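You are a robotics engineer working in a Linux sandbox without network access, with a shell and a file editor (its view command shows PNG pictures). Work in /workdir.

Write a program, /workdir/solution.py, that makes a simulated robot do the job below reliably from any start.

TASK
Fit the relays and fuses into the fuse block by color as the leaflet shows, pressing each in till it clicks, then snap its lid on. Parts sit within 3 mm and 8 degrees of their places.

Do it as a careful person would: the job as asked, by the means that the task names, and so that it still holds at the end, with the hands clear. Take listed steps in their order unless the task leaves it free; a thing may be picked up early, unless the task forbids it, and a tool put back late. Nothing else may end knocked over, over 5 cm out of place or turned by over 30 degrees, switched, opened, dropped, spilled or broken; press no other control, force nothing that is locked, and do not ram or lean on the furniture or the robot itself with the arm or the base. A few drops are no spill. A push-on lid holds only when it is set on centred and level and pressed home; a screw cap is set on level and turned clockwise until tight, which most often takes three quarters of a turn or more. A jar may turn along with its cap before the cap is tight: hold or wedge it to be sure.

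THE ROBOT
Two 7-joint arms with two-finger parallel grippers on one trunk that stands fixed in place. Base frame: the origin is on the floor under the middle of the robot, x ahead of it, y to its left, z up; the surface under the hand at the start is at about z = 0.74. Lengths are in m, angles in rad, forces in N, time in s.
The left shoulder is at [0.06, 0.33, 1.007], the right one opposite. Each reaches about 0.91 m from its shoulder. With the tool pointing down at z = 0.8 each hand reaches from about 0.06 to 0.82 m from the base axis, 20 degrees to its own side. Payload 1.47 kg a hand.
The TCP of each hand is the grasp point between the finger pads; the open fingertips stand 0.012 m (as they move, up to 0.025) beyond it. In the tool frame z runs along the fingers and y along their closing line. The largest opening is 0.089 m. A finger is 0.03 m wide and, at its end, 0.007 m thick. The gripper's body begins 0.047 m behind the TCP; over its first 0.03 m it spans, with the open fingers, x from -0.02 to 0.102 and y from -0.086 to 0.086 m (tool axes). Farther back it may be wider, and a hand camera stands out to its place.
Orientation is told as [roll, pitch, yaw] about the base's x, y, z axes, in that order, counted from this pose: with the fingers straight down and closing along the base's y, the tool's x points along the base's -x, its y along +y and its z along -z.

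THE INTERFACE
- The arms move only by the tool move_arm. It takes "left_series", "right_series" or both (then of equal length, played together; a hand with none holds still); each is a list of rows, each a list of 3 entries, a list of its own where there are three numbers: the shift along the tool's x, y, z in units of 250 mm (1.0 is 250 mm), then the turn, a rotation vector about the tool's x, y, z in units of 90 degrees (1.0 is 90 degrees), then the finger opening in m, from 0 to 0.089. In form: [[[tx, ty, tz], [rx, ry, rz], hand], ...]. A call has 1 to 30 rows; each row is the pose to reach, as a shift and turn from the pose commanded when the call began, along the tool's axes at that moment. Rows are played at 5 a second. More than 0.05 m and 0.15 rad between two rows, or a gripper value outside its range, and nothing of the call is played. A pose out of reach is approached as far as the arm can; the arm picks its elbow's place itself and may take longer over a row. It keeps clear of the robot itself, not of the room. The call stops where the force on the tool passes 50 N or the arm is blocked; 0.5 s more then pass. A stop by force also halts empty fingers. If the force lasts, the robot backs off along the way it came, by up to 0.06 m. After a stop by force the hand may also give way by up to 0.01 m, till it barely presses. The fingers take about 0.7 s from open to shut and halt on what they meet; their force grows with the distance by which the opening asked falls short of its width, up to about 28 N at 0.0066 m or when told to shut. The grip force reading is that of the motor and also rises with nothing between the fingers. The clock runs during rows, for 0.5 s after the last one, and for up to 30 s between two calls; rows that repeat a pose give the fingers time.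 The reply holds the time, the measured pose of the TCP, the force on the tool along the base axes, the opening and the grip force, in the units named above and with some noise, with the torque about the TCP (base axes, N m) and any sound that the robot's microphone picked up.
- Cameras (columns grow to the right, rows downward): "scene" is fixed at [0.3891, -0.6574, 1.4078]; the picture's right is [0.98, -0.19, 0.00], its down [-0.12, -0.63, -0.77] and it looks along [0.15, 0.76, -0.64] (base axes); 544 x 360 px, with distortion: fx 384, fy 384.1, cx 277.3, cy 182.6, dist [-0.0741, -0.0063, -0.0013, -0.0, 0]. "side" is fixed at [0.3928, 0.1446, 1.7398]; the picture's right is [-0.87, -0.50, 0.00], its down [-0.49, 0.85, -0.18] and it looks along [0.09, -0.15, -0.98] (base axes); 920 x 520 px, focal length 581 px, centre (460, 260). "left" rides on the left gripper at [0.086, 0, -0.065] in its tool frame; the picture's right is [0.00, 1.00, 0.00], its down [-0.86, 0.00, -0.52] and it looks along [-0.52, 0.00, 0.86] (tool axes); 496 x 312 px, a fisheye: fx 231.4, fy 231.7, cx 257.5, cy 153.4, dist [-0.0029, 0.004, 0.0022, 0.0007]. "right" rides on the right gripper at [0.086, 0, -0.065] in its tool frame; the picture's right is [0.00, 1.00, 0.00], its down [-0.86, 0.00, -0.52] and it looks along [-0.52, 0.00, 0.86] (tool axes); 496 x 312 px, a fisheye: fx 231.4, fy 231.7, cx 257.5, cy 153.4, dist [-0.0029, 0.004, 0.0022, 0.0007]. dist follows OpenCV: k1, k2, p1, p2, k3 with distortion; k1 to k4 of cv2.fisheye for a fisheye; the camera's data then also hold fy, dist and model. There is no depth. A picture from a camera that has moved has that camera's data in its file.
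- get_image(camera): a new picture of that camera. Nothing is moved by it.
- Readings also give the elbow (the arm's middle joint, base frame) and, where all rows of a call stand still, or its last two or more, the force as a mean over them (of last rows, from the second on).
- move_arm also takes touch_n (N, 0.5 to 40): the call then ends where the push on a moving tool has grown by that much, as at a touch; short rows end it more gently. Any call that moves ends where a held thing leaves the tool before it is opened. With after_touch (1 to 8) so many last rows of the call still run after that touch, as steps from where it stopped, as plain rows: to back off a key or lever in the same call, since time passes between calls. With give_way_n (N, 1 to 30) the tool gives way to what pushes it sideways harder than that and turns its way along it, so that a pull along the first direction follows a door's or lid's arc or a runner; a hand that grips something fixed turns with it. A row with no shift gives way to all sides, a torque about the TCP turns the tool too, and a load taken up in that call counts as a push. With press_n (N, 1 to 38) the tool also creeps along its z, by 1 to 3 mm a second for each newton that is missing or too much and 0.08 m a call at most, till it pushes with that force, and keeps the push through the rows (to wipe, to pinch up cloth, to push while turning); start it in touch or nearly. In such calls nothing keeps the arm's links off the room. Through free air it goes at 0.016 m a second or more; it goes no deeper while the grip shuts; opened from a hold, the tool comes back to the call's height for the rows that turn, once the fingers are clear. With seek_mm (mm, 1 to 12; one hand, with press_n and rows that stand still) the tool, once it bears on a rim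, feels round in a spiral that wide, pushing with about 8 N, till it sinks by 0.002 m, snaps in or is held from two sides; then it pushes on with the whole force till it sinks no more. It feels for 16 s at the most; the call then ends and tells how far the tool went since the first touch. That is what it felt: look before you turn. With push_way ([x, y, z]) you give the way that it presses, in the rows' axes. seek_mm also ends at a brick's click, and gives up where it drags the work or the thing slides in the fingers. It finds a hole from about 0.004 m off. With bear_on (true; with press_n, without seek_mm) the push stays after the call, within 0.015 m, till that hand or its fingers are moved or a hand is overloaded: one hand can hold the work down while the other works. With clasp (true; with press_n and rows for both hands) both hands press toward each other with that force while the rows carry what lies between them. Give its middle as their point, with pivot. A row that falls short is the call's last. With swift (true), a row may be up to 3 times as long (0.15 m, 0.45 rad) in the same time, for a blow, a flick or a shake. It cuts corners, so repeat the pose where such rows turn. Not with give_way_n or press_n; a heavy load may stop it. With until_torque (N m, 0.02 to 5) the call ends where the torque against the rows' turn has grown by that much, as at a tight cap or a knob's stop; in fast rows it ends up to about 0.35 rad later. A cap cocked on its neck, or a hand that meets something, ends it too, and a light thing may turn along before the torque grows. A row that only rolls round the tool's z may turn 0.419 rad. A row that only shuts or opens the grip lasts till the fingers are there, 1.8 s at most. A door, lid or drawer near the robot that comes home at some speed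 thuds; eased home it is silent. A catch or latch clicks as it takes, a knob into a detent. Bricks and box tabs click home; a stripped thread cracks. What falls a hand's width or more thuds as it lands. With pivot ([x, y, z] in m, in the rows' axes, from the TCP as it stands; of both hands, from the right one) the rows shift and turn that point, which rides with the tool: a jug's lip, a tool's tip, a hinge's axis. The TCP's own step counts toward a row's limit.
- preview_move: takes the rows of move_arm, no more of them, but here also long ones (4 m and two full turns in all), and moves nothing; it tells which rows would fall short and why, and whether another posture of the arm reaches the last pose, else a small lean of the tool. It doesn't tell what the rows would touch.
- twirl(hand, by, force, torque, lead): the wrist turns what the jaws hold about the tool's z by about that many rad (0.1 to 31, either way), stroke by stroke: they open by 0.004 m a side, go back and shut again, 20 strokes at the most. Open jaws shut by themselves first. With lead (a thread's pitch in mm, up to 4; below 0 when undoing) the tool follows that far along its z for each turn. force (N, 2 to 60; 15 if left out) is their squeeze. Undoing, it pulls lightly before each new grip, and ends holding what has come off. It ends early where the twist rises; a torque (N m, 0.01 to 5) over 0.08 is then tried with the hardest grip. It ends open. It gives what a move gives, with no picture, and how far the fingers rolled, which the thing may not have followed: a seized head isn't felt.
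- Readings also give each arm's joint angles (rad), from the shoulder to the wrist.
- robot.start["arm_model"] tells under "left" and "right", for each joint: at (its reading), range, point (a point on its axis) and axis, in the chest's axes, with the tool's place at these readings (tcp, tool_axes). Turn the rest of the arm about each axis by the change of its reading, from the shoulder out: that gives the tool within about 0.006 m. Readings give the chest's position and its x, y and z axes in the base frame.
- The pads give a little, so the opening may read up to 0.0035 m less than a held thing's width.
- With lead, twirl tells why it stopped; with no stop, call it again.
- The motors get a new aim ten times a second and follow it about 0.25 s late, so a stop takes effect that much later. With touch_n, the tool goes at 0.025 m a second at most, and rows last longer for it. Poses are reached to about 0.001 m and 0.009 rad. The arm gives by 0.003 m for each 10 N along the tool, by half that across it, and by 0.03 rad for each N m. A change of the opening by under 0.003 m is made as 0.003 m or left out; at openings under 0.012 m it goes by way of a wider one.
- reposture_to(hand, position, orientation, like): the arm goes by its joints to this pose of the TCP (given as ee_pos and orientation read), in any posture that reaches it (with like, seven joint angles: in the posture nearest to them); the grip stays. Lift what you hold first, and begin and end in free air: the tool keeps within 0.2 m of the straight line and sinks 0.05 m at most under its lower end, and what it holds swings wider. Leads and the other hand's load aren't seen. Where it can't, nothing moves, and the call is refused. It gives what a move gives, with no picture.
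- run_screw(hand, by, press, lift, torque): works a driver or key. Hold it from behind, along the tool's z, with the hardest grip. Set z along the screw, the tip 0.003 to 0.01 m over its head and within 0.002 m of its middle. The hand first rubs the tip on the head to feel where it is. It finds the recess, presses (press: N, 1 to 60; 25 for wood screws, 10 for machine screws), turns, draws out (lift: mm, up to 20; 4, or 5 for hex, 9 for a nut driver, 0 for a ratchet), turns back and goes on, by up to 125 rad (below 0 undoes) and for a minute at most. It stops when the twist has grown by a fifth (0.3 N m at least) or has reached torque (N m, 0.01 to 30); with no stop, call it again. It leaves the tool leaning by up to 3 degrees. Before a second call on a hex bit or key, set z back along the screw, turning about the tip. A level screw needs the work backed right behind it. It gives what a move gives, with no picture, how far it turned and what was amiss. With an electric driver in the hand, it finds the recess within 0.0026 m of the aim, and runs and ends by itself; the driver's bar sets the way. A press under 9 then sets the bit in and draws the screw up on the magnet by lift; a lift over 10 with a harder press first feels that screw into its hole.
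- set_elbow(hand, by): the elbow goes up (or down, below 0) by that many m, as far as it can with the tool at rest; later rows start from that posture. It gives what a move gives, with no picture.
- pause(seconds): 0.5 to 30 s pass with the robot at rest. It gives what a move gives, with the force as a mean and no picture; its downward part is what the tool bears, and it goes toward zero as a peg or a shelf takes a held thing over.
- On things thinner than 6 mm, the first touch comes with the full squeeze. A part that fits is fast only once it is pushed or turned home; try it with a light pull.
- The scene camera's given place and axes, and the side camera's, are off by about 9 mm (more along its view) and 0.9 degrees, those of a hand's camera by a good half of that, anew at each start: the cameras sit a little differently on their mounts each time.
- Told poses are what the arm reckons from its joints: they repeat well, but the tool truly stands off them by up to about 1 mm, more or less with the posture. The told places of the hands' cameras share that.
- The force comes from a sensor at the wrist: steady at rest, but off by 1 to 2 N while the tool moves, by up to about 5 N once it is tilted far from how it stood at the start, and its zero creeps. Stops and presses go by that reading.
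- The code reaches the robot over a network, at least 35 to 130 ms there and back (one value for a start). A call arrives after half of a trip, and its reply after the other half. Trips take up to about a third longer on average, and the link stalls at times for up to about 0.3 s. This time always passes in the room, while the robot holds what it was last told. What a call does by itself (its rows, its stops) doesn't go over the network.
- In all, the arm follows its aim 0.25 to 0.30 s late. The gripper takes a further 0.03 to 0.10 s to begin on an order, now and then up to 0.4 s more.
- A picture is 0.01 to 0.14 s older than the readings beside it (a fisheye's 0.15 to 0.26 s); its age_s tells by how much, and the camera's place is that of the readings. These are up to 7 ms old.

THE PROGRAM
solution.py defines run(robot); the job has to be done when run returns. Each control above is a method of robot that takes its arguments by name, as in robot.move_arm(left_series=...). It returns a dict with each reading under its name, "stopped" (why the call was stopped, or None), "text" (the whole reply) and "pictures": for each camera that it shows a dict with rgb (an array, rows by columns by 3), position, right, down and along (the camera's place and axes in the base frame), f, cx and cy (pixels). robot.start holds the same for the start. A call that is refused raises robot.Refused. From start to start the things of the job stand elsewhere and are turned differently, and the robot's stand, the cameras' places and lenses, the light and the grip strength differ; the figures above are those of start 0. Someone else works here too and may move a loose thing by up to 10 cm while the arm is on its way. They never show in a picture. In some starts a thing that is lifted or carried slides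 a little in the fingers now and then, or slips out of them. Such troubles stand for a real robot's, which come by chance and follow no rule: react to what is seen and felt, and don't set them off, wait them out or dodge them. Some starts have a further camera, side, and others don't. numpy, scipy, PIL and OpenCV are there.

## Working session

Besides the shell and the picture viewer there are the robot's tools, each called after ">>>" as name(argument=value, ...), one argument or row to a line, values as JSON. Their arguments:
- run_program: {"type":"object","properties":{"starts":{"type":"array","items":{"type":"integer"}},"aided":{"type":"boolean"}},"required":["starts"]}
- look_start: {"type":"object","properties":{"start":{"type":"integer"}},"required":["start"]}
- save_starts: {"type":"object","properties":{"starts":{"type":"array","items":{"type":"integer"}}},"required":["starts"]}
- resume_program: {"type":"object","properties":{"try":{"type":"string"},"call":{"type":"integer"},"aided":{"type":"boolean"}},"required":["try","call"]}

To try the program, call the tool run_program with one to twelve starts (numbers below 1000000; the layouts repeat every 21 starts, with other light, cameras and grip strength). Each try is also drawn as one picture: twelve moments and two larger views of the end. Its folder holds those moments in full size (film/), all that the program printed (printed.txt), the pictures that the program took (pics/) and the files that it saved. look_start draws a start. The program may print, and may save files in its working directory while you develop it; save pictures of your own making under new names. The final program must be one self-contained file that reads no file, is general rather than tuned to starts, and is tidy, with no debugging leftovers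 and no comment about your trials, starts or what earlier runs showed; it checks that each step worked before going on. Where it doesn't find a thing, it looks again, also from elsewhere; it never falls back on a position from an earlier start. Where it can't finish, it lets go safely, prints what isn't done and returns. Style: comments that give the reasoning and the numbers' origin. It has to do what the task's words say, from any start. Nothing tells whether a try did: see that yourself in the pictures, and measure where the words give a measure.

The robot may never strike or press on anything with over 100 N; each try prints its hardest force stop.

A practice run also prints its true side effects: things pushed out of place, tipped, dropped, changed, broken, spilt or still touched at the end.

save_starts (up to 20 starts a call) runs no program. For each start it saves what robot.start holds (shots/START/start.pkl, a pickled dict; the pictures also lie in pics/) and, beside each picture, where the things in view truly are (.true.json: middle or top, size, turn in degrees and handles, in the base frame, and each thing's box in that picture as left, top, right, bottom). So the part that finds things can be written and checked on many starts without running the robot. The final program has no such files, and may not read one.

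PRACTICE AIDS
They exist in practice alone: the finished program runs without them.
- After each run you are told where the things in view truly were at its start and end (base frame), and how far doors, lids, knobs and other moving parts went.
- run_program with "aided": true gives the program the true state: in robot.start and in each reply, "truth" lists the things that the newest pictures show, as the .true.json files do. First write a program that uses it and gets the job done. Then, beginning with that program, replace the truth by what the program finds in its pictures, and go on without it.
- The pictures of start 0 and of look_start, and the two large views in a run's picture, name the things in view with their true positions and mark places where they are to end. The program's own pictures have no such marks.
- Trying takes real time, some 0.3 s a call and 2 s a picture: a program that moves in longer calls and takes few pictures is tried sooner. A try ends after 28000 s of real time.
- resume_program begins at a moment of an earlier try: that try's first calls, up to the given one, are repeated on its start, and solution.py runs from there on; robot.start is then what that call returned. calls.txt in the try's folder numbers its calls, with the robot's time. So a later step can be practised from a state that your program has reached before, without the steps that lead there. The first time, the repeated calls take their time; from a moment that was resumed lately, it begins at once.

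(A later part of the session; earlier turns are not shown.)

```bash
cd /workdir; cat src/d_cameras.py src/f_fitting.py
```

```text
# ---------------------------------------------------------------- the hand cameras

def told_pose(picture):
    return pose(picture["position"], np.stack([picture[k] for k in ("right", "down", "along")], 1))


def blurred(image, sigma):
    return cv2.GaussianBlur(np.asarray(image, np.float32), (0, 0), sigma)


def lookup(image, pixels):
    """Interpolates an image at any array of pixel positions; outside it gives 0."""
    flat = pixels.reshape(-1, 2).astype(np.float32)
    n = len(flat)
    flat = np.vstack([flat, np.zeros((1024 - n % 1024, 2), np.float32)]).reshape(-1, 1024, 2)
    values = cv2.remap(image, flat, None, cv2.INTER_LINEAR)
    return values.reshape((-1,) + image.shape[2:])[:n].reshape(pixels.shape[:-1] + image.shape[2:])


class Eye:
    """A hand's fisheye camera: its lens, its told mount and the error found in that mount."""

    def __init__(self, picture, tool):
        self.focal = np.array([picture["f"], picture["fy"]])
        self.centre = np.array([picture["cx"], picture["cy"]])
        self.dist = np.r_[picture["dist"][::-1], 1]
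        self.told_mount = inv(tool) @ told_pose(picture)
        self.error, self.wood = np.zeros(6), WOOD
        rows, columns = picture["rgb"].shape[:2]
        offset = np.stack(np.meshgrid(np.arange(columns), np.arange(rows)), -1) - self.centre
        angles = np.linspace(0, 1.5, 300)
        angle = np.interp(np.linalg.norm(offset / self.focal, axis=-1), angles * self.bent(angles), angles)
        self.rays = np.dstack([unit(offset / self.focal) * np.sin(angle)[..., None], np.cos(angle)])
        # The lens lights a circle about as wide as the picture.
        self.lit = np.linalg.norm(offset, axis=-1) < 0.485 * columns

    @property
    def mount(self):
        return stepped(self.told_mount, self.error)

    def bent(self, angle):
        return np.polyval(self.dist, angle * angle)

    def project(self, points):
        off_axis = np.hypot(points[..., 0], points[..., 1]) + 1e-9
        angle = np.arctan2(off_axis, points[..., 2])
        return points[..., :2] * (angle * self.bent(angle) / off_axis)[..., None] * self.focal + self.centre


class View:
    """A picture, with where it was taken from."""

    def __init__(self, eye, picture, gap):
        self.eye, self.gap, self.told = eye, gap, told_pose(picture)
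        self.rgb = picture["rgb"]

    @property
    def pose(self):
        return stepped(self.told, self.eye.error)

    @property
    def tool(self):
        return self.told @ inv(self.eye.told_mount)

    def free(self):
        """The pixels that the lens lights and the fingers don't hide."""
        mount = self.eye.mount
        fingers = first_hit(mount[:3, 3], self.eye.rays[::2, ::2] @ mount[:3, :3].T,
                            grown(hand_boxes(self.gap)[:7], 2 * MM))[1] >= 0
        return self.eye.lit & ~self.full_size(fingers)

    def full_size(self, half):
        return half.repeat(2, 0).repeat(2, 1)[:self.rgb.shape[0], :self.rgb.shape[1]]

    def project(self, points):
        T = self.pose
        return self.eye.project((points - T[:3, 3]) @ T[:3, :3])

    def rectified(self, image, T, xs, ys):
        """The image laid on the plane z = 0 of T, with rows along xs and columns along ys."""
        grid = np.stack(np.meshgrid(xs, ys, 0.0, indexing="ij"), -1)[:, :, 0]
        return lookup(image.astype(np.float32), self.project(apply(T, grid)))


# ---------------------------------------------------------------- telling things by colour and outline

STUFFS = {"wood": WOOD, "paper": (186, 186, 185), "dark": (40, 40, 43), "metal": (150, 150, 147),
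          **{kind: colour for kind, (_, colour) in KINDS.items()}}
# Colour space: log brightness, red against green and yellow against blue, all relative to the wood.
CELL_LOW, CELL_SIZE, CELLS = np.array([-2.2, -1.3, -1.4]), np.array([0.08, 0.03, 0.04]), (39, 87, 63)


def wood_colour(pixels):
    """The median colour of wood. Its red is the first to be overexposed and its blue the last."""
    brightest = pixels.max(1)
    sound = pixels[brightest <= max(250, np.percentile(brightest, 10))] + 1
    return np.median(sound / sound[:, 2:], 0) * np.median(pixels[:, 2])


def colour_cell(rgb):
    r, g, b = np.moveaxis(np.log((rgb + 8) / (WOOD + 8)), -1, 0)
    index = (np.stack([(r + g + b) / 3, r - g, (r + g) / 2 - b], -1) - CELL_LOW) / CELL_SIZE
    return np.ravel_multi_index(tuple(np.moveaxis(index.astype(int), -1, 0)), CELLS, mode="clip")


@functools.lru_cache(None)
def colour_density(stuff, wood, shade):
    """How often a stuff shows each colour, from a simple model of the light.

    A face is either lit from above, with some glare off the lamps, or shaded and tinted by the wood.
    shade is the share of the latter. wood is how the camera sees the wood, which tells where it overexposes.
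    """
    if stuff == "room":     # beyond the table any dull colour may show
        return sum(colour_density(name, wood, shade) for name in ("wood", "paper", "dark", "metal", "brown", "white"))
    if stuff == "print":
        return sum(colour_density(name, wood, shade) for name in STUFFS)
    rng, n = np.random.default_rng(0), 60000

    def scatter(median, spread):
        return median * np.exp(rng.normal(0, spread, (n, 1)))

    shaded = rng.random((n, 1)) < (0.12 if stuff == "wood" else shade)
    tint = (WOOD / WOOD.mean()) ** (2.2 * rng.random((n, 1)) * (0.3 if stuff == "wood" else 1))
    light = np.where(shaded, scatter(0.35, 0.7) * tint, scatter(0.95, 0.8 if stuff == "metal" else 0.3))
    glare = np.where(shaded, scatter(0.002, 1.0), scatter(0.012, 1.0 if stuff == "wood" else 1.7))
    rgb = 255 * ((np.array(STUFFS[stuff]) / 255) ** 2.2 * light + glare) ** (1 / 2.2)
    if stuff != "wood":     # cameras differ in saturation, which also shifts the wood that all is measured by
        grey = rgb.mean(1, keepdims=True)
        rgb = grey * (rgb / grey) ** scatter(1, 0.12) * (WOOD / WOOD.mean()) ** rng.normal(0, 0.15, (n, 1))
    rgb = np.minimum(rgb, 255 * WOOD / wood * scatter(1, 0.05))
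    counts = np.bincount(colour_cell(rgb), minlength=np.prod(CELLS)).reshape(CELLS) / n
    return (0.95 * gaussian_filter(counts, 0.7) + 0.05 * gaussian_filter(counts, 2.5)).ravel().astype(np.float32)


def bench_colour(views, block):
    """How the wood looks to one camera, whatever its cast: from the mostly bare table in front of the block."""
    patch = moved(block, -BLOCK_HEIGHT * EZ), np.arange(-200, -80, 4) * MM, np.arange(-120, 120, 4) * MM
    return wood_colour(np.vstack([view.rectified(view.rgb, *patch)[view.rectified(view.free(), *patch) > 0.99]
                                  for view in views]))


class Sight:
    """A view read against the things known to stand in it: pairs of box and stuff."""

    def __init__(self, view, known):
        self.view, self.known, self.pose = view, known, view.pose
        known = known + [(b, "dark") for b in placed(view.tool, hand_boxes(view.gap)[:7])]
        depth, which = first_hit(self.pose[:3, 3], view.eye.rays[::2, ::2] @ self.pose[:3, :3].T,
                                 [b for b, _ in known])
        stuff = np.array([name for _, name in known] + ["room"])[which]
        self.depth = (view.full_size(np.minimum(depth, 9)) * view.eye.lit).astype(np.float32)
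        # The wood is the measure of this picture's light. Grey things, 0.3 less warm, are left out.
        smooth = blurred(view.rgb, 0.7)
        table = smooth[::2, ::2][(stuff == "wood") & (depth < 0.6)]
        light = np.log((table + 1) / view.eye.wood)
        table = table[(np.abs(light[:, 0] - light[:, 2]) < 0.2) & (light[:, 1] > -0.8)]
        self.gain = (WOOD / (wood_colour(table) if len(table) > 1000 else view.eye.wood)).astype(np.float32)
        self.cell = colour_cell(smooth * self.gain).astype(np.int32)
        self.expected = sum(view.full_size(blurred((stuff == name).astype(np.float32), 1.0)) * self.density(name)
                            for name in set(stuff.ravel()))

    def locate(self, points):
        """The pixels of points, and what the view of each is worth: most if near and steep, 0 if hidden."""
        at, rays = self.view.project(points), self.pose[:3, 3] - points
        distance = np.linalg.norm(rays, axis=-1)
        clear = lookup(self.depth, at) > distance - 4 * MM
        return at, clear * np.maximum(rays[..., 2], 0) / distance * (0.25 / np.maximum(distance, 0.1)) ** 2

    def density(self, stuff, shade=0.3):
        return colour_density(stuff, tuple(self.view.eye.wood), shade)[self.cell] + 2e-7

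    def likeness(self, stuff):
        """From 1 where a pixel can only be this stuff to -1 where it can't be; 0 if it may be either."""
        own = self.density(stuff)
        ratio = own / (self.expected + 0.02 * np.maximum(self.density("print") - own, 0) + 2e-6)
        return np.tanh(np.log(ratio) / 2.5).astype(np.float32)

    @functools.lru_cache(60)    # what the fit of one part needs; all maps of all sights would take 200 MB
    def map(self, stuff, blur):
        return self.edges(blur) if stuff == "edges" else blurred(self.likeness(stuff), blur)

    def edges(self, blur):
        """The gradient's strength and way (as a doubled angle), over brightness and colour."""
        r, g, b = np.moveaxis(blurred(self.view.rgb, blur) * self.gain, -1, 0)
        down, across = np.gradient(np.dstack([(r + g + b) / 3, 1.2 * (r - g), 1.2 * ((r + g) / 2 - b)]), axis=(0, 1))
        field = np.dstack([(across ** 2 - down ** 2).sum(-1), (2 * across * down).sum(-1)])
        return (field * blur / np.sqrt(np.linalg.norm(field, axis=-1, keepdims=True) * blur + 1e-6)).astype(np.float32)


class Outline:
    """Sample points on the faces and edges of a box, and of further boxes or thin plates on it."""

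    def __init__(self, body, extras=(), extra_stuff=None, samples=4):
        self.body, self.extra_stuff = body, extra_stuff
        faces, edges = [], []
        for extra, (B, half) in [(False, body)] + [(True, b) for b in extras]:
            centre, n = B[:3, 3], 2 if extra else samples
            spots, axes = (2 * np.arange(n) + 1) / n - 1, np.diag(half)
            for k, (i, j) in enumerate(((1, 2), (0, 2), (0, 1))):
                if min(half[i], half[j]) > MM:
                    faces += [(centre + s * axes[k] + u * axes[i] + v * axes[j],
                               s * np.eye(3)[k] * 4 * half[i] * half[j] / n ** 2, extra)
                              for s in (-1, 1) for u in spots for v in spots]
                if half[k] > MM:
                    edges += [(centre + u * axes[k] + s * axes[i] + t * axes[j], np.eye(3)[k] * 2 * half[k] / n,
                               s * np.eye(3)[i], t * np.eye(3)[j], extra)
                              for s in (-1, 1) for t in (-1, 1) for u in spots]
        self.points, self.areas, self.extra = [np.array(c, np.float32) for c in zip(*faces)]
        self.rims, self.lengths, self.side_a, self.side_b, self.extra_rim = [
            np.array(c, np.float32) for c in zip(*edges)]
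        self.area = np.linalg.norm(self.areas[self.extra == 0], axis=1).sum() / 4    # mean silhouette
        self.length = 4 * np.sqrt(self.area)

    def evidence(self, sight, stuff, poses, blur):
        """For each pose: how well a thing of this stuff there explains the picture (about 1 if it is there).

        Faces count by their colour, edges by the gradient across them, and the silhouette also by
        the step in colour from inside to outside. What is hidden counts for nothing.
        """
        in_camera = (inv(sight.pose) @ poses).astype(np.float32)
        eye = inv(in_camera)[:, None, :3, 3]
        centre, half = self.body[0][:3, 3].astype(np.float32), self.body[1].astype(np.float32)

        def pixels(points):
            return sight.view.eye.project(apply(in_camera, points)).astype(np.float32)

        def visible(points, at, extra):
            rays = eye - points
            clear = lookup(sight.depth, at) > np.linalg.norm(rays, axis=-1) - 2 * MM
            d = rays[:, extra > 0] + 1e-9
            mid, span = (centre - points[extra > 0]) / d, (half - 0.1 * MM) / np.abs(d)
            near, far = (mid - span).max(-1), (mid + span).min(-1)
            clear[:, extra > 0] &= (near > far) | (far < 0)
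            return clear, unit(rays)

        def likeness(at, extra):
            value = lookup(sight.map(stuff, blur), at)
            value[:, extra > 0] = lookup(sight.map(self.extra_stuff or stuff, blur), at[:, extra > 0])
            return value

        at = pixels(self.points)
        clear, rays = visible(self.points, at, self.extra)
        region = (clear * np.maximum((rays * self.areas).sum(-1), 0) * likeness(at, self.extra)).sum(1)

        rays = unit(eye - self.rims)
        across = np.cross(self.lengths, rays)
        length = np.linalg.norm(across, axis=-1)
        step = 1.5 * blur * np.linalg.norm(eye, axis=-1) / sight.view.eye.focal[0]
        out = unit(across) * (np.sign((across * (self.side_a + self.side_b)).sum(-1)) * step)[..., None]
        inner, outer = pixels(self.rims - out), pixels(self.rims + out)
        at, (u, v) = (inner + outer) / 2, np.moveaxis(unit(outer - inner), -1, 0)
        field = lookup(sight.map("edges", blur), at)
        sharp = np.log1p(np.maximum(field[..., 0] * (u * u - v * v) + field[..., 1] * 2 * u * v, 0) / 3) - 0.5
        a, b = (rays * self.side_a).sum(-1), (rays * self.side_b).sum(-1)
        silhouette, crease = a * b < 0, np.clip(np.minimum(a, b) / 0.25, 0, 1) * (self.extra_rim == 0)
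        contrast = (likeness(inner, self.extra_rim) - likeness(outer, self.extra_rim)) / 2
        rim = (visible(self.rims, at, self.extra_rim)[0] * length
               * (silhouette * (0.7 * sharp + contrast) + 0.5 * crease * sharp)).sum(1)
        return 0.4 * region / self.area + 0.3 * rim / self.length

    def score(self, sights, stuff, poses, blur):
        """The mean evidence of the sights; the poses are taken in batches to spare memory."""
        return np.concatenate([np.mean([self.evidence(sight, stuff, poses[k:k + 200], blur) for sight in sights], 0)
                               for k in range(0, len(poses), 200)])

    def refine(self, sights, stuff, T, axes, spread, blur, tie=0.0, rounds=8):
        """Climbs to the best pose near T by ever smaller random steps. Returns (score, pose).

        spread gives the size of the first steps along and about the given axes; 0 holds one fixed.
        tie is what a step of that size costs; it keeps what the pictures don't show from drifting.
        """
        rng = np.random.default_rng(0)
        frame = pose(apply(T, self.body[0][None, :3, 3])[0], axes)
        mean, size = np.zeros(6), np.array(spread, float)

        def rate(steps):
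            poses = stepped(frame, steps) @ inv(frame) @ T
            cost = tie * ((steps / np.maximum(spread, 1e-9)) ** 2).sum(1)
            return self.score(sights, stuff, poses, blur) - cost, poses

        for _ in range(rounds):
            steps = mean + size * np.vstack([np.zeros(6), rng.normal(size=(16 * np.count_nonzero(spread), 6))])
            best = steps[np.argsort(-rate(steps)[0])[:len(steps) // 7]]
            mean, size = best.mean(0), 0.35 * size + 0.6 * best.std(0) + 0.3 * np.abs(best.mean(0) - mean)
        score, poses = rate(mean[None])
        return score[0], poses[0]


OUTLINES = {shape: Outline(shape.body, shape.blades, "metal") for shape in (FUSE, BIG_RELAY, SMALL_RELAY)}
OUTLINES[LID] = Outline(LID_BODY, [LID_HANDLE], samples=10)
STRIP_OUTLINE, LEAFLET_OUTLINE = Outline(STRIP_BOX, samples=10), Outline(LEAFLET_FACE, samples=16)
```

```bash
cd /workdir; cat src/g_search.py src/h_scene.py
```

```text
# ---------------------------------------------------------------- searching the table

CELL = 4 * MM
# A part's axes when it lies flat, lies on its narrow side, stands on its blades or on its head.
FLAT, ON_EDGE, UPRIGHT, HEAD_DOWN = turn(np.pi / 2 * np.array([EX, EY, 0 * EX, 2 * EX]))


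class Part:
    def __init__(self, kind, T, score=1.0, slotted=False):
        self.kind, self.pose, self.score, self.slotted = kind, T, score, slotted
        self.shape, self.stuff = (LID, "dark") if kind == "lid" else (KINDS[kind][0], kind)
        self.studied = False

    def at(self, T):
        return Part(self.kind, T)

    @property
    def centre(self):
        return (self.pose @ self.shape.body[0])[:3, 3]

    @property
    def boxes(self):
        return placed(self.pose, self.shape.boxes)

    @property
    def bottom(self):
        return min(corners(b)[:, 2].min() for b in self.boxes)


def clearest(sights, point, count):
    worth = np.array([sight.locate(point[None])[1][0] for sight in sights])
    return [sights[k] for k in np.argsort(-worth)[:count] if worth[k] > 0]


def plan(sights, stuffs, points):
    """For each stuff, its mean likeness at the points over all sights that show them."""
    total, weight = np.zeros((len(stuffs),) + points.shape[:-1], np.float32), np.float32(0.05)
    for sight in sights:
        at, worth = sight.locate(points)
        for layer, stuff in zip(total, stuffs):
            layer += worth * lookup(sight.likeness(stuff), at)
        weight = weight + worth.astype(np.float32)
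    return total / weight


def search_box(sights, stuff, outline, grid):
    """The best place and turn for a large box on the table. Returns (score, pose)."""
    half = outline.body[1]
    seen = plan(sights, [stuff], grid + 2 * half[2] * EZ)[0]
    n = int(np.hypot(*half[:2]) / CELL) + 6
    offsets = np.stack(np.meshgrid(*[np.arange(-n, n + 1) * CELL] * 2, indexing="ij"), -1)
    best = (-np.inf, None)
    for angle in np.radians(np.arange(0, 180, 3)):
        outside = (np.abs(offsets @ yawed(angle)[:2, :2]) - half[:2]).max(-1)
        top, around = outside < 0, (outside > 0) & (outside < 4 * CELL)
        match = cv2.filter2D(seen, -1, top / top.sum() - around / around.sum(), borderType=cv2.BORDER_REPLICATE)
        if match.max() > best[0]:
            best = (match.max(), pose(grid[np.unravel_index(match.argmax(), match.shape)], yawed(angle)))
    return refine_box(clearest(sights, best[1][:3, 3] + 2 * half[2] * EZ, 8), stuff, outline, best[1])


def refine_box(sights, stuff, outline, T):
    if not sights:
        return 0.0, T
    for blur, spread in ((2.5, 4 * MM), (1.0, 1 * MM)):
        score, T = outline.refine(sights, stuff, T, np.eye(3), [spread, spread, 0, 0, 0, 8 * spread], blur, spread)
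    return score, T


def search_fallen_lid(sights, near, across):
    """A lid that has fallen may lie on other things or lean on them, within so far across from
    the pose near on the table. Returns (score, pose)."""
    outline, rng, fits = OUTLINES[LID], np.random.default_rng(0), [(0.0, near)]
    sights = clearest(sights, near[:3, 3] + 0.08 * EZ, 4)
    steps = rng.uniform(-1, 1, (2400, 6)) * (across, 0.04, 0.02, 0.1, 0.45, 0.15) + (0, 0, 0.025, 0, 0, 0)
    poses = stepped(near @ LID_BODY[0], steps) @ inv(LID_BODY[0])
    if sights:
        scores = outline.score(sights, "dark", poses, 4.0)
        for T in poses[np.argsort(-scores)[:5]]:
            for blur, size in ((4.0, 10 * MM), (2.0, 3 * MM), (1.0, 1 * MM)):
                score, T = outline.refine(sights, "dark", T, near[:3, :3], size * np.array([1, 1, 1, 6, 10, 6]), blur)
            fits.append((score, T))
    return max(fits, key=lambda fit: fit[0])


def search_leaflet(sights, grid):
    """It stands somewhere behind the block and faces the robot. Returns (score, pose)."""
    feet = grid[len(grid) // 2::5, ::5].reshape(-1, 3)
    sights = sorted(sights, key=lambda sight: -sight.pose[0, 2] - sight.pose[0, 3])[:8]
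    poses = pose(feet, LEAFLET_LEAN)
    T = poses[LEAFLET_OUTLINE.score(sights, "paper", poses, 5.0).argmax()]
    for blur, spread in ((5.0, 10 * MM), (2.5, 3 * MM)):
        score, T = LEAFLET_OUTLINE.refine(sights, "paper", T, np.eye(3), [spread, spread, 0, 0, 0, 3 * spread], blur)
    return score, T


def resting(shape, point, supports):
    """The poses in which a part may rest about a point, and how unusual each is."""
    stances = [(FLAT, shape.size[1] / 2, 0), (ON_EDGE, shape.size[0] / 2, 0.05),
               (UPRIGHT, shape.size[2] / 2 + BLADE, 0.08), (HEAD_DOWN, shape.size[2] / 2, 0.08)]
    spots = np.array([(x, y, 0) for x in (-6, -2, 2, 6) for y in (-6, -2, 2, 6)]) * MM
    poses, odd = [], []
    for k, b in enumerate(grown([b for b, _ in supports], np.array([6, 6, 0]) * MM)):
        drop = first_hit(point + EZ, -EZ[None], [b])[0][0]
        for R, rise, rare in stances if np.isfinite(drop) else ():
            for angle in np.radians(np.arange(0, 180 if R[2, 2] ** 2 > 0.5 else 360, 15)):
                poses.append(pose(point + spots + (1 - drop + rise) * EZ, yawed(angle) @ R) @ inv(shape.body[0]))
                odd += [rare + (0.05 if k else 0)] * len(spots)
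    return np.reshape(poses, (-1, 4, 4)), np.array(odd)


def in_slot(sights, kind, strip, near=None):
    """The best fit for a part that stands across a strip with its blades in a slot.

    This is a narrow guess, and a pale part earns little by its colour on the white strip:
    its score is raised by 0.35, which puts an empty strip at about 0.2.
    """
    (B, half), outline = strip, OUTLINES[KINDS[kind][0]]
    poses = B @ pose(np.arange(-0.125, 0.126, 0.002)[:, None] * EX + half[2] * EZ, yawed(np.pi / 2))
    if near is not None:
        poses = poses[np.linalg.norm(poses[:, :2, 3] - near[:2], axis=1) < 0.02]
    if not len(poses):
        return Part(kind, B, -1.0)
    worth = np.array([sight.locate(poses[:, :3, 3] + 0.03 * EZ)[1] for sight in sights])
    worth *= worth > 0.2
    scores = sum(w * outline.evidence(sight, kind, poses, 1.0) for sight, w in zip(sights, worth) if w.any())
    scores = (scores - 0.1) / (worth.sum(0) + 0.1)
    T = poses[scores.argmax()]
    T = outline.refine(clearest(sights, T[:3, 3] + 0.03 * EZ, 6) or sights, kind, T, np.eye(3),
                       [0.5 * MM, 0.5 * MM, 0, 0, 0, 0.02], 1.0, rounds=4)[1]
    return Part(kind, T, scores.max() + 0.35, slotted=True)


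def fit_part(sights, kind, point, supports):
    """The part of this kind that best explains the sights near the point."""
    shape = KINDS[kind][0]
    outline, best = OUTLINES[shape], Part(kind, pose(point), -1.0)
    poses, odd = resting(shape, point, supports)
    if not len(poses):
        return best
    scores = outline.score(sights[:4], kind, poses, 2.5) - odd
    for _ in range(4):
        k = scores.argmax()
        score, T = outline.refine(sights, kind, poses[k], np.eye(3), [2 * MM, 2 * MM, 0, 0, 0, 0.1], 1.0, rounds=5)
        if score - odd[k] > best.score:
            best = Part(kind, T, score - odd[k])
        alike = np.linalg.norm(poses[:, :3, :3] - poses[k, :3, :3], axis=1).max(1) < 0.6
        scores[alike & (np.abs(poses[:, 2, 3] - poses[k, 2, 3]) < 1 * MM)] = -np.inf
    slots = [in_slot(sights, kind, b, point) for b, stuff in supports if stuff == "paper"]
    return max([leaning(sights, best, [b for b, _ in sights[0].known[1:]])] + slots, key=lambda part: part.score)


def leaning(sights, part, props):
    """A part may lean on one of the props: all six freedoms, if that is clearly better."""
    outline, middle, axes = OUTLINES[part.shape], part.shape.body[0], np.eye(3)
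    level, T = outline.refine(sights, part.kind, part.pose, axes, [0.5 * MM, 0.5 * MM, 0, 0, 0, 0.03], 1.0)
    flat, tries = Part(part.kind, T, min(level, part.score + 0.02)), []
    if part.score < 0.25 or gaps(part.boxes, props).min() > 4 * MM:
        return flat
    for lean in (0 * EX, 0.35 * EZ, -0.35 * EZ, 0.25 * EX, -0.25 * EX):
        start = Part(part.kind, T @ middle @ pose(R=turn(lean)) @ inv(middle), 0)
        tries.append(outline.refine(sights, part.kind, moved(start.pose, (part.bottom - start.bottom) * EZ),
                                    axes, np.repeat([2 * MM, 0.1], 3), 1.5, rounds=5))
    score, free = outline.refine(sights, part.kind, max(tries, key=lambda t: t[0])[1], axes,
                                 np.repeat([0.8 * MM, 0.05], 3), 1.0)
    free = Part(part.kind, free, score - 0.03)
    propped = abs(free.pose[2, :3]).max() < np.cos(0.15) and gaps(free.boxes, props).min() < 2 * MM
    return free if propped and free.score > level and free.bottom > part.bottom - 8 * MM else flat


def true_kind(sights, part):
    """Of the kinds of this shape, the one that fits its lit upper face best. In the shade orange
    passes for brown, and grey for black."""
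    kinds, outline = [kind for kind in KINDS if KINDS[kind][0] is part.shape], OUTLINES[part.shape]
    upper = (outline.extra == 0) & (unit(outline.areas) @ part.pose[2, :3] > 0.6)
    fits = np.zeros(len(kinds))
    for sight in sights:
        at, worth = sight.locate(apply(part.pose, outline.points[upper]))
        fits += [lookup(np.log(sight.density(kind, 0.02) + 1e-6), at) @ (worth > 0) for kind in kinds]
    return kinds[fits.argmax()]


def search_parts(sights, kinds, grid, allowed, supports):
    """Candidates for each kind, from the strips and the peaks of its colour at five heights, best first."""
    heights, names, found = np.array([6, 15, 26, 38, 55]) * MM, sorted(set(kinds)), []
    for kind, layer in zip(names, plan(sights, names, grid + heights[:, None, None, None] * EZ)):
        found += [in_slot(sights, kind, b) for b, stuff in supports if stuff == "paper"]
        layer = gaussian_filter(layer, (0, 1.3, 1.3)) - 0.5 * np.maximum(gaussian_filter(layer, (0, 6, 6)), 0)
        best = np.where(allowed, layer.max(0), -1)
        for tried in range(14):
            i, j = np.unravel_index(best.argmax(), best.shape)
            point = grid[i, j] + heights[layer[:, i, j].argmax()] * EZ
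            near = clearest(sights, point + 0.01 * EZ, 6)
            # A very good fit ends the search at once, a fair one after six peaks.
            good = [part.centre for part in found if part.kind == kind and part.score > (0.9 if tried < 6 else 0.55)]
            if best[i, j] < 0 or (good and (kinds.count(kind) == 1 or np.ptp(good, axis=0).max() > 0.02)):
                break
            part = fit_part(near, kind, point, supports) if near else None
            if part and true_kind(near, part) == kind:
                found.append(part)
            best[np.linalg.norm(grid - grid[i, j], axis=-1) < 0.022] = -1
    return sorted(found, key=lambda part: -part.score)


def bare_wood(sights, grid):
    """Where the table top shows: in a good share of the sights, since tall things hide it in some."""
    share, weight = 0, 0.02
    for sight in sights:
        at, worth = sight.locate(grid)
        share, weight = share + worth * (lookup(sight.map("wood", 1.0), at) > -0.35), weight + worth
    return share / weight > 0.3


def footprint(boxes, grid):
    mask = np.zeros(grid.shape[:2], np.uint8)
    axes = np.stack([grid[1, 0] - grid[0, 0], grid[0, 1] - grid[0, 0]]) / CELL ** 2
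    for b in boxes:
        cells = np.round((corners(b) - grid[0, 0]) @ axes[::-1].T).astype(np.int32)
        cv2.fillConvexPoly(mask, cv2.convexHull(cells), 1)
    return mask > 0


def table_top(bare):
    """The largest stretch of wood with all that stands on it; the next table begins after a gap."""
    _, labels, stats, _ = cv2.connectedComponentsWithStats(cv2.erode(bare.astype(np.uint8), np.ones((5, 5))))
    wood = cv2.dilate((labels == 1 + stats[1:, cv2.CC_STAT_AREA].argmax()).astype(np.uint8), np.ones((5, 5)))
    return cv2.fillConvexPoly(wood, cv2.convexHull(cv2.findNonZero(wood)), 1) > 0


def upright_box(points, margin, half_height):
    (x, y), size, angle = cv2.minAreaRect(points[:, :2].astype(np.float32))
    return pose([x, y, points[0, 2]], yawed(np.radians(angle))), np.r_[np.array(size) / 2 + margin, half_height]


def blobs(mask, grid):
    """Boxes round the patches of a mask. Small things nearby are taken to be up to 45 mm tall."""
    count, labels = cv2.connectedComponents(cv2.morphologyEx(mask.astype(np.uint8), cv2.MORPH_OPEN, np.ones((2, 2))))
    boxes = [upright_box(grid[labels == k], CELL, 0.045) for k in range(1, count) if (labels == k).sum() >= 8]
    return [b for b in boxes if b[1].max() < 0.075]


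class Table:
    """Where everything stands, as last seen."""

    def __init__(self, block):
        self.block, self.lid, self.leaflet, self.headroom = block, None, None, HEADROOM
        self.strips, self.parts, self.seated, self.clutter, self.hunches = [], [], [], [], []
        self.grid = apply(block, np.stack(np.meshgrid(
            np.arange(-0.38, 0.42, CELL), np.arange(-0.55, 0.55, CELL), -BLOCK_HEIGHT, indexing="ij"), -1)[:, :, 0])
        self.top, self.bare = np.ones(self.grid.shape[:2], bool), np.zeros(self.grid.shape[:2], bool)
        self.board = placed(block, [box((-900, 900), (-900, 900), (-60, -30))])[0]

    @property
    def height(self):
        return self.block[2, 3] - BLOCK_HEIGHT

    @property
    def ceiling(self):
        return self.height + self.headroom

    def supports(self, but=None):
        """What a part can rest on, the table first: pairs of box and stuff."""
        dark = placed(self.block, BLOCK_BOXES[:3])
        if self.lid is not None and but != "lid":
            dark += placed(self.lid, LID_BOXES)
        return ([(self.board, "wood")] + [(b, "dark") for b in dark]
                + [(placed(T, [STRIP_BOX])[0], "paper") for T in self.strips])

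    def rests(self):
        """The supports, and the collars, on which a dropped part may come to lie."""
        return self.supports() + [(b, "dark") for b in placed(self.block, BLOCK_BOXES[3:])]

    def cards(self):
        """The leaflet, and the corners to either side of it, where the next workplaces keep theirs."""
        if self.leaflet is None:
            return []
        front = (inv(self.block) @ self.leaflet)[0, 3] / MM - 15
        return placed(self.leaflet, [LEAFLET_STAND]) + placed(
            self.block, [box((front, 700), (s * 395, s * 800), (-30, 240)) for s in (-1, 1)])

    def seated_parts(self):
        return [Part(socket[0], self.block @ seat(socket)) for socket in self.seated]

    def known(self, but=None):
        return (self.supports(but) + [(b, "print") for b in self.cards()]
                + [(part.boxes[0], part.kind) for part in self.parts + self.seated_parts() if part is not but])

    def obstacles(self, but=None):
        """Everything on the table that a hand must keep off."""
        return (placed(self.block, BLOCK_BOXES[3:]) + [b for b, _ in self.supports(but)[1:]] + self.cards() + self.clutter
                + [part.boxes[0] for part in self.seated_parts()]
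                + [b for part in self.parts if part is not but for b in part.boxes])
< truncated lines 295-308 >
...omplete(self):
        return self.lid is not None and not self.missing()

    def find_lid(self, views):
        self.lid = None
        sights = self.sights(views)
        score, T = search_box(sights, "dark", OUTLINES[LID], self.grid)
        if len(self.seated) == len(SOCKETS):
            debug("   flat lid %.2f" % score, T[:3, 3].round(3))
            fallen = max(search_fallen_lid(sights, T, 0.03),
                         search_fallen_lid(sights, moved(self.block, -BLOCK_HEIGHT * EZ), 0.1), key=lambda fit: fit[0])
            if fallen[0] > score + 0.05:
                score, T = fallen
        self.lid = T if score > 0.25 else None
        debug("   lid %.2f" % score, T[:3, 3].round(3))

    def find_parts(self, views):
        """Where two kinds claim one spot (brown and orange, grey and white), the better fit has it."""
        if not self.missing():
            return
        reach = np.min([np.linalg.norm(self.grid - SHOULDER[hand], axis=-1) for hand in HANDS], 0)
        allowed = self.top & ~footprint(self.cards(), self.grid) & (reach < 0.88)
        self.hunches = search_parts(self.sights(views), self.missing(), self.grid, allowed, self.rests())
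        for part in self.hunches:
            if part.kind in self.missing() and self.credible(part):
                self.add(part)
                debug("   found", part.kind, "%.2f" % part.score, part.centre.round(3), part.slotted, part.pose[2, :3].round(2))

    def refit(self, kind, point, views):
        """Adds a part of this kind if the views show one about the point, and returns it."""
        sights = self.sights(views)
        part = fit_part(sights, kind, point, self.rests()) if sights else None
        debug("   refit", kind, part and ("%.2f" % part.score, ((part.centre - point) * 1e3).round(1), part.pose[2, :3].round(2), true_kind(sights, part)))
        if part is None or not self.credible(part) or true_kind(sights, part) != kind:
            return None
        self.add(part)
        return part

    def credible(self, part):
        """Parts that are there mostly score from 0.5 up, while other things and shadows stay under 0.4.
        Where the wood was bare before there is nothing to mistake for a part, but a shadow for a brown one."""
        under = self.bare[footprint(grown(part.boxes[:1], CELL), self.grid)]
        newcomer = part.kind != "brown" and under.sum() > 0.9 * under.size
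        return (part.score > (0.28 if newcomer else 0.42)
                and gaps(part.boxes[:1], [b for b, _ in self.known()]).min() > -4 * MM)

    def add(self, part):
        self.parts.append(part)
        self.clutter = [b for b in self.clutter if np.linalg.norm(b[0][:2, 3] - part.centre[:2]) > 0.02]

    def confirm(self, part, views):
        """Whether the part still lies where it was seen; if so its pose is brought up to date."""
        sights = clearest(self.sights(views, part), part.centre + 0.012 * EZ, 3)
        if not sights:
            return True
        score, T = OUTLINES[part.shape].refine(sights, part.kind, part.pose, np.eye(3),
                                               [1.5 * MM, 1.5 * MM, 0, 0, 0, 0.05], 1.0, 0.01)
        debug("   confirm", part.kind, "%.2f" % part.score, "%.2f" % score, np.round((T - part.pose)[:2, 3] * 1e3, 1))
        if score + 0.35 * part.slotted < 0.55 * min(part.score, 1.0):
            return False
        part.pose = T
        return True

    def confirm_lid(self, views):
        """From near by its ends are out of sight, so a small shift along its length means nothing."""
        sights = clearest(self.sights(views, "lid"), apply(self.lid, LID_HANDLE[0][None, :3, 3])[0] + 0.01 * EZ, 4)
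        score, T = refine_box(sights, "dark", OUTLINES[LID], self.lid)
        debug("   confirm lid %.2f" % score, np.round((T - self.lid)[:2, 3] * 1e3, 1))
        across, along = (inv(self.lid) @ T)[:2, 3]
        if score < 0.2 or abs(across) > 6 * MM or abs(along) > 12 * MM:
            return False
        self.lid = T @ pose(-along * EY)
        return True

    def update(self, views):
        """Forgets what the views show to be gone, and searches them for all that is missing."""
        if self.lid is None or (self.shown(views, self.lid[:3, 3] + 0.06 * EZ) and not self.confirm_lid(views)):
            self.find_lid(views)
        self.parts = [part for part in self.parts
                      if not self.shown(views, part.centre + 0.02 * EZ) or self.confirm(part, views)]
        self.find_parts(views)

    def shown(self, views, point):
        """Whether the point lies near, and well within, one of the views."""
        return any(np.linalg.norm(ray) < 0.3 and unit(ray)[2] > 0.85
                   for ray in (apply(inv(view.pose), point[None])[0] for view in views))

    def map(self, views):
        self.find_lid(views)
        score, T = search_leaflet(self.sights(views), self.grid)
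        self.leaflet = T if score > 0.07 else None
        for _ in range(2):
            score, T = search_box(self.sights(views), "paper", STRIP_OUTLINE, self.grid)
            if score > 0.4:
                self.strips.append(T)
        self.bare = bare_wood(self.sights(views), self.grid)
        self.top = table_top(self.bare)
        self.board = upright_box(self.grid[self.top] - 0.02 * EZ, 0, 0.02)
        self.find_parts(views)
        explained = placed(self.block, BLOCK_BOXES) + [b for b, _ in self.known()[1:]] + [
            placed(part.pose, [part.shape.hull])[0] for part in self.parts]
        inland = cv2.erode(self.top.astype(np.uint8), np.ones((7, 7))) > 0
        self.clutter = blobs(inland & ~self.bare & ~footprint(grown(explained, 0.02), self.grid), self.grid)


# ---------------------------------------------------------------- looking around

TABLE_Z = 0.74      # from the task; the block's measured height replaces it


class Scene:
    """The robot at its table, and the moves that serve to look at it."""

    def __init__(self, robot):
        self.robot, self.arms = robot, Arms(robot)
        self.eyes = {h: Eye(robot.start["pictures"][h], self.arms.tool(h)) for h in HANDS}
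        self.block, self.table, self.blocks, self.rounds = None, None, {}, 0

    @property
    def height(self):
        return TABLE_Z if self.block is None else self.block[2, 3] - BLOCK_HEIGHT

    @property
    def ceiling(self):
        return self.height + HEADROOM if self.table is None else self.table.ceiling

    def obstacles(self):
        """Hands travel above all that lies on the table, so it doesn't matter if some of it is moved."""
        slab = placed(pose(self.ceiling * EZ), [box((0, 1500), (-1000, 1000), (-150, 0))])
        if self.table is not None and self.table.cards():
            return slab + self.table.cards()
        if self.block is None:
            return slab
        # Till the leaflet is found, the hands keep off all that is more than 0.24 m behind the block.
        behind = self.block @ pose([0.24, 0, -BLOCK_HEIGHT], LEAFLET_LEAN)
        return slab + placed(behind, [box((0, 100), (-800, 400), (0, 300))])

    def picture(self, hand):
        """Fisheye pictures are up to 0.26 s old, so the hand first stands still for a moment."""
        self.arms.rest(hand, 1)
        taken = self.robot.get_image(camera=hand)["pictures"][hand]
        return View(self.eyes[hand], taken, self.arms.gap(hand))

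    def go(self, hand, T):
        self.arms.go(hand, T, self.obstacles())

    def park(self, hand):
        self.arms.park(hand, self.obstacles())

    def aimed(self, hand, target, R, distance, ahead, aside=0.0):
        """The tool's pose with axes R that has the target so far from the camera, at the angles
        ahead (towards the fingers) and aside from the tool's axis."""
        ray = unit(np.array([-np.tan(ahead), np.tan(aside), 1.0]))
        return pose(target - R @ (self.eyes[hand].mount[:3, 3] + distance * ray), R)

    def outwards(self, hand, point):
        """The rotation axis that swings the fingers away from the shoulder, which adds reach."""
        return unit(np.cross(point - SHOULDER[hand], EZ))

    def tour(self, hand, stops):
        """A picture at each stop (target, yaw, lean, distance, ahead), leaning out where needed."""
        views = []
        for target, yaw, lean, distance, ahead in stops:
            for extra in np.arange(0, 0.7, 0.1):
                R = pointing(SIDE[hand] * yaw, lean + extra * self.outwards(hand, target))
                T = self.aimed(hand, target, R, distance, ahead)
                if in_reach(hand, T) and self.arms.route(hand, T, grown(self.obstacles(), 0.01)) is not None:
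                    self.go(hand, T)
                    views.append(self.picture(hand))
                    break
        return views

    def find_block(self):
        """Searches the first pictures, then views from elsewhere, till 8 of 12 sockets agree."""
        def pictures():
            for hand in HANDS:
                yield View(self.eyes[hand], self.robot.start["pictures"][hand], self.arms.gap(hand))
            for hand in HANDS:
                self.park(OTHER[hand])
                for x, y in ((0.55, 0.0), (0.55, 0.25), (0.4, 0.1), (0.7, 0.1), (0.55, 0.45)):
                    target = np.array([x, y * SIDE[hand], TABLE_Z])
                    yield from self.tour(hand, [(target, 0.3, np.zeros(3), 0.38, 0.4)])

        for view in pictures():
            block, count, misfit = fit_block([view], search_block(view, TABLE_Z + BLOCK_HEIGHT)[1], (6, 2))
            if count >= 8 and misfit < 1:
                self.block = block
                return
        raise Trouble("the fuse block is nowhere to be seen")

    def calibrate(self, hand):
        """The told mount is off by up to a centimetre. Views of the block from all round tell
        its error across the tool, leaning ones its error along it. Each arm keeps the block's place
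        as it finds it, which takes up the millimetre by which the arm itself is off."""
        def spot(y):
            return apply(self.block, y * EY[None])[0]

        level, lean = np.zeros(3), 0.35
        stops = [(spot(0.05), 0.3, level, 0.19, 0.3), (spot(-0.04), 0.3, lean * EY, 0.19, 0.45),
                 (spot(0.02), 1.6, level, 0.19, 0.3), (spot(0), 2.4, -lean * SIDE[hand] * EX, 0.2, 0.4),
                 (spot(-0.06), 3.1, level, 0.18, 0.3), (spot(0.06), 3.1, level, 0.18, 0.3),
                 (spot(0), 3.1, -lean * EY, 0.19, 0.45), (spot(-0.02), 4.6, level, 0.19, 0.3)]
        views = self.tour(hand, stops)
        # 13 mm is just under half the pitch of the fuses, so that no socket passes for the next one.
        block, count, misfit = fit_block(views, self.block, (13, 13, 13, 6, 3, 2), calibrate=True)
        debug("calibrate", hand, len(views), count, "%.2f" % misfit, (block[:3, 3] * 1e3).round(1))
        if count < 50 or misfit > 0.8:
            raise Trouble(f"the {hand} camera could not be calibrated")
        self.block = self.blocks[hand] = block
        self.eyes[hand].wood = bench_colour(views, block)
        return views

    def overlook(self, hand):
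        """The hand's half of the table from outside and from inside, so that neither glare nor a
        tall thing hides a part in all pictures. Each new round takes other viewpoints."""
        twist, wider = ((0, 0), (0.7, 0.07), (-0.7, -0.05))[self.rounds % 3]
        stops = [(np.array([self.block[0, 3] + x, self.block[1, 3] + (y + wider) * SIDE[hand], self.height]),
                  yaw + twist, np.zeros(3), 0.27, 0.35)
                 for x, y, yaw in ((0.16, 0.22, 4.6), (-0.12, 0.22, 4.6), (-0.17, 0.02, 3.1),
                                   (-0.12, 0.22, 1.6), (0.16, 0.22, 1.6), (0.09, 0.03, 1.6))]
        return self.tour(hand, stops)

    def survey(self):
        self.find_block()
        views = []
        for hand in HANDS:
            self.park(OTHER[hand])
            views += self.calibrate(hand) + self.overlook(hand)
        self.block = moved(self.block, (self.blocks["left"] - self.blocks["right"])[:3, 3] / 2)
        self.table = Table(self.block)
        self.table.map(views)

    def vantage(self, hand, target, earlier):
        """Goes to a near viewpoint on the target that differs from the earlier views."""
        now, options = self.arms.posture(hand), []
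        for yaw, lean, distance, ahead, aside in itertools.product(
                np.arange(0, 2 * np.pi, np.pi / 8), (0, 0.2, 0.4), (0.155, 0.2), (0.25, 0.5), (-0.4, 0, 0.4)):
            R = pointing(yaw, lean * self.outwards(hand, target))
            options.append(self.aimed(hand, target, R, distance, ahead, aside))
        options = np.array(options)
        options = options[in_reach(hand, options)]
        sight = (options @ self.eyes[hand].mount)[:, :3, 3] - target
        q = posture(hand, options)
        cost = (0.25 * np.abs(q[:, 6] - now[6]) + np.linalg.norm(q[:, 3:6], axis=1)
                + 10 * np.linalg.norm(sight, axis=1) + 2 * (1 - unit(sight)[:, 2]))
        for view in earlier:
            angle = np.arccos(np.clip(unit(sight) @ unit(view.pose[:3, 3] - target), -1, 1))
            cost += 4 * np.maximum(0.65 - angle, 0)
        blockers = [b for b, _ in self.table.supports()[1:]]
        for offset in 0.015 * np.array([EX, -EX, EY, -EY]):
            cost += 0.7 * (first_hit(target + offset, sight - offset, blockers)[0] < 1)
        for k in np.argsort(cost)[:80]:
            if self.arms.route(hand, options[k], grown(self.obstacles(), 0.008)) is not None:
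                self.go(hand, options[k])
                return [self.picture(hand)]
        return []

    def nearer(self, point):
        """The hand that is nearer to a point, with the other one put out of its way."""
        hand = min(HANDS, key=lambda h: np.linalg.norm(SHOULDER[h] - point))
        self.park(OTHER[hand])
        return hand

    def study(self, point):
        """Two near views of a point, from different sides."""
        hand, views = self.nearer(point), []
        for _ in range(2):
            views += self.vantage(hand, point, views)
        return views

    def search(self, done, point=None):
        """Looks for what has gone astray: round the point, over the whole table, and at last from
        near by at whatever bears some likeness to a missing part."""
        table = self.table
        if point is not None:
            target = np.r_[point[:2], self.height]
            stops = [(target, yaw, np.zeros(3), 0.24, 0.35) for yaw in (1.6, 3.1, 4.6)]
            table.update(self.tour(self.nearer(point), stops))
            if done():
                return
        views = []
        self.rounds += 1
        for hand in HANDS:
            self.park(OTHER[hand])
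            views += self.overlook(hand)
        table.update(views)
        for hunch in [part for part in table.hunches if part.kind in table.missing()][:8]:
            if not done() and hunch.kind in table.missing():
                table.refit(hunch.kind, hunch.centre, self.study(hunch.centre))
```

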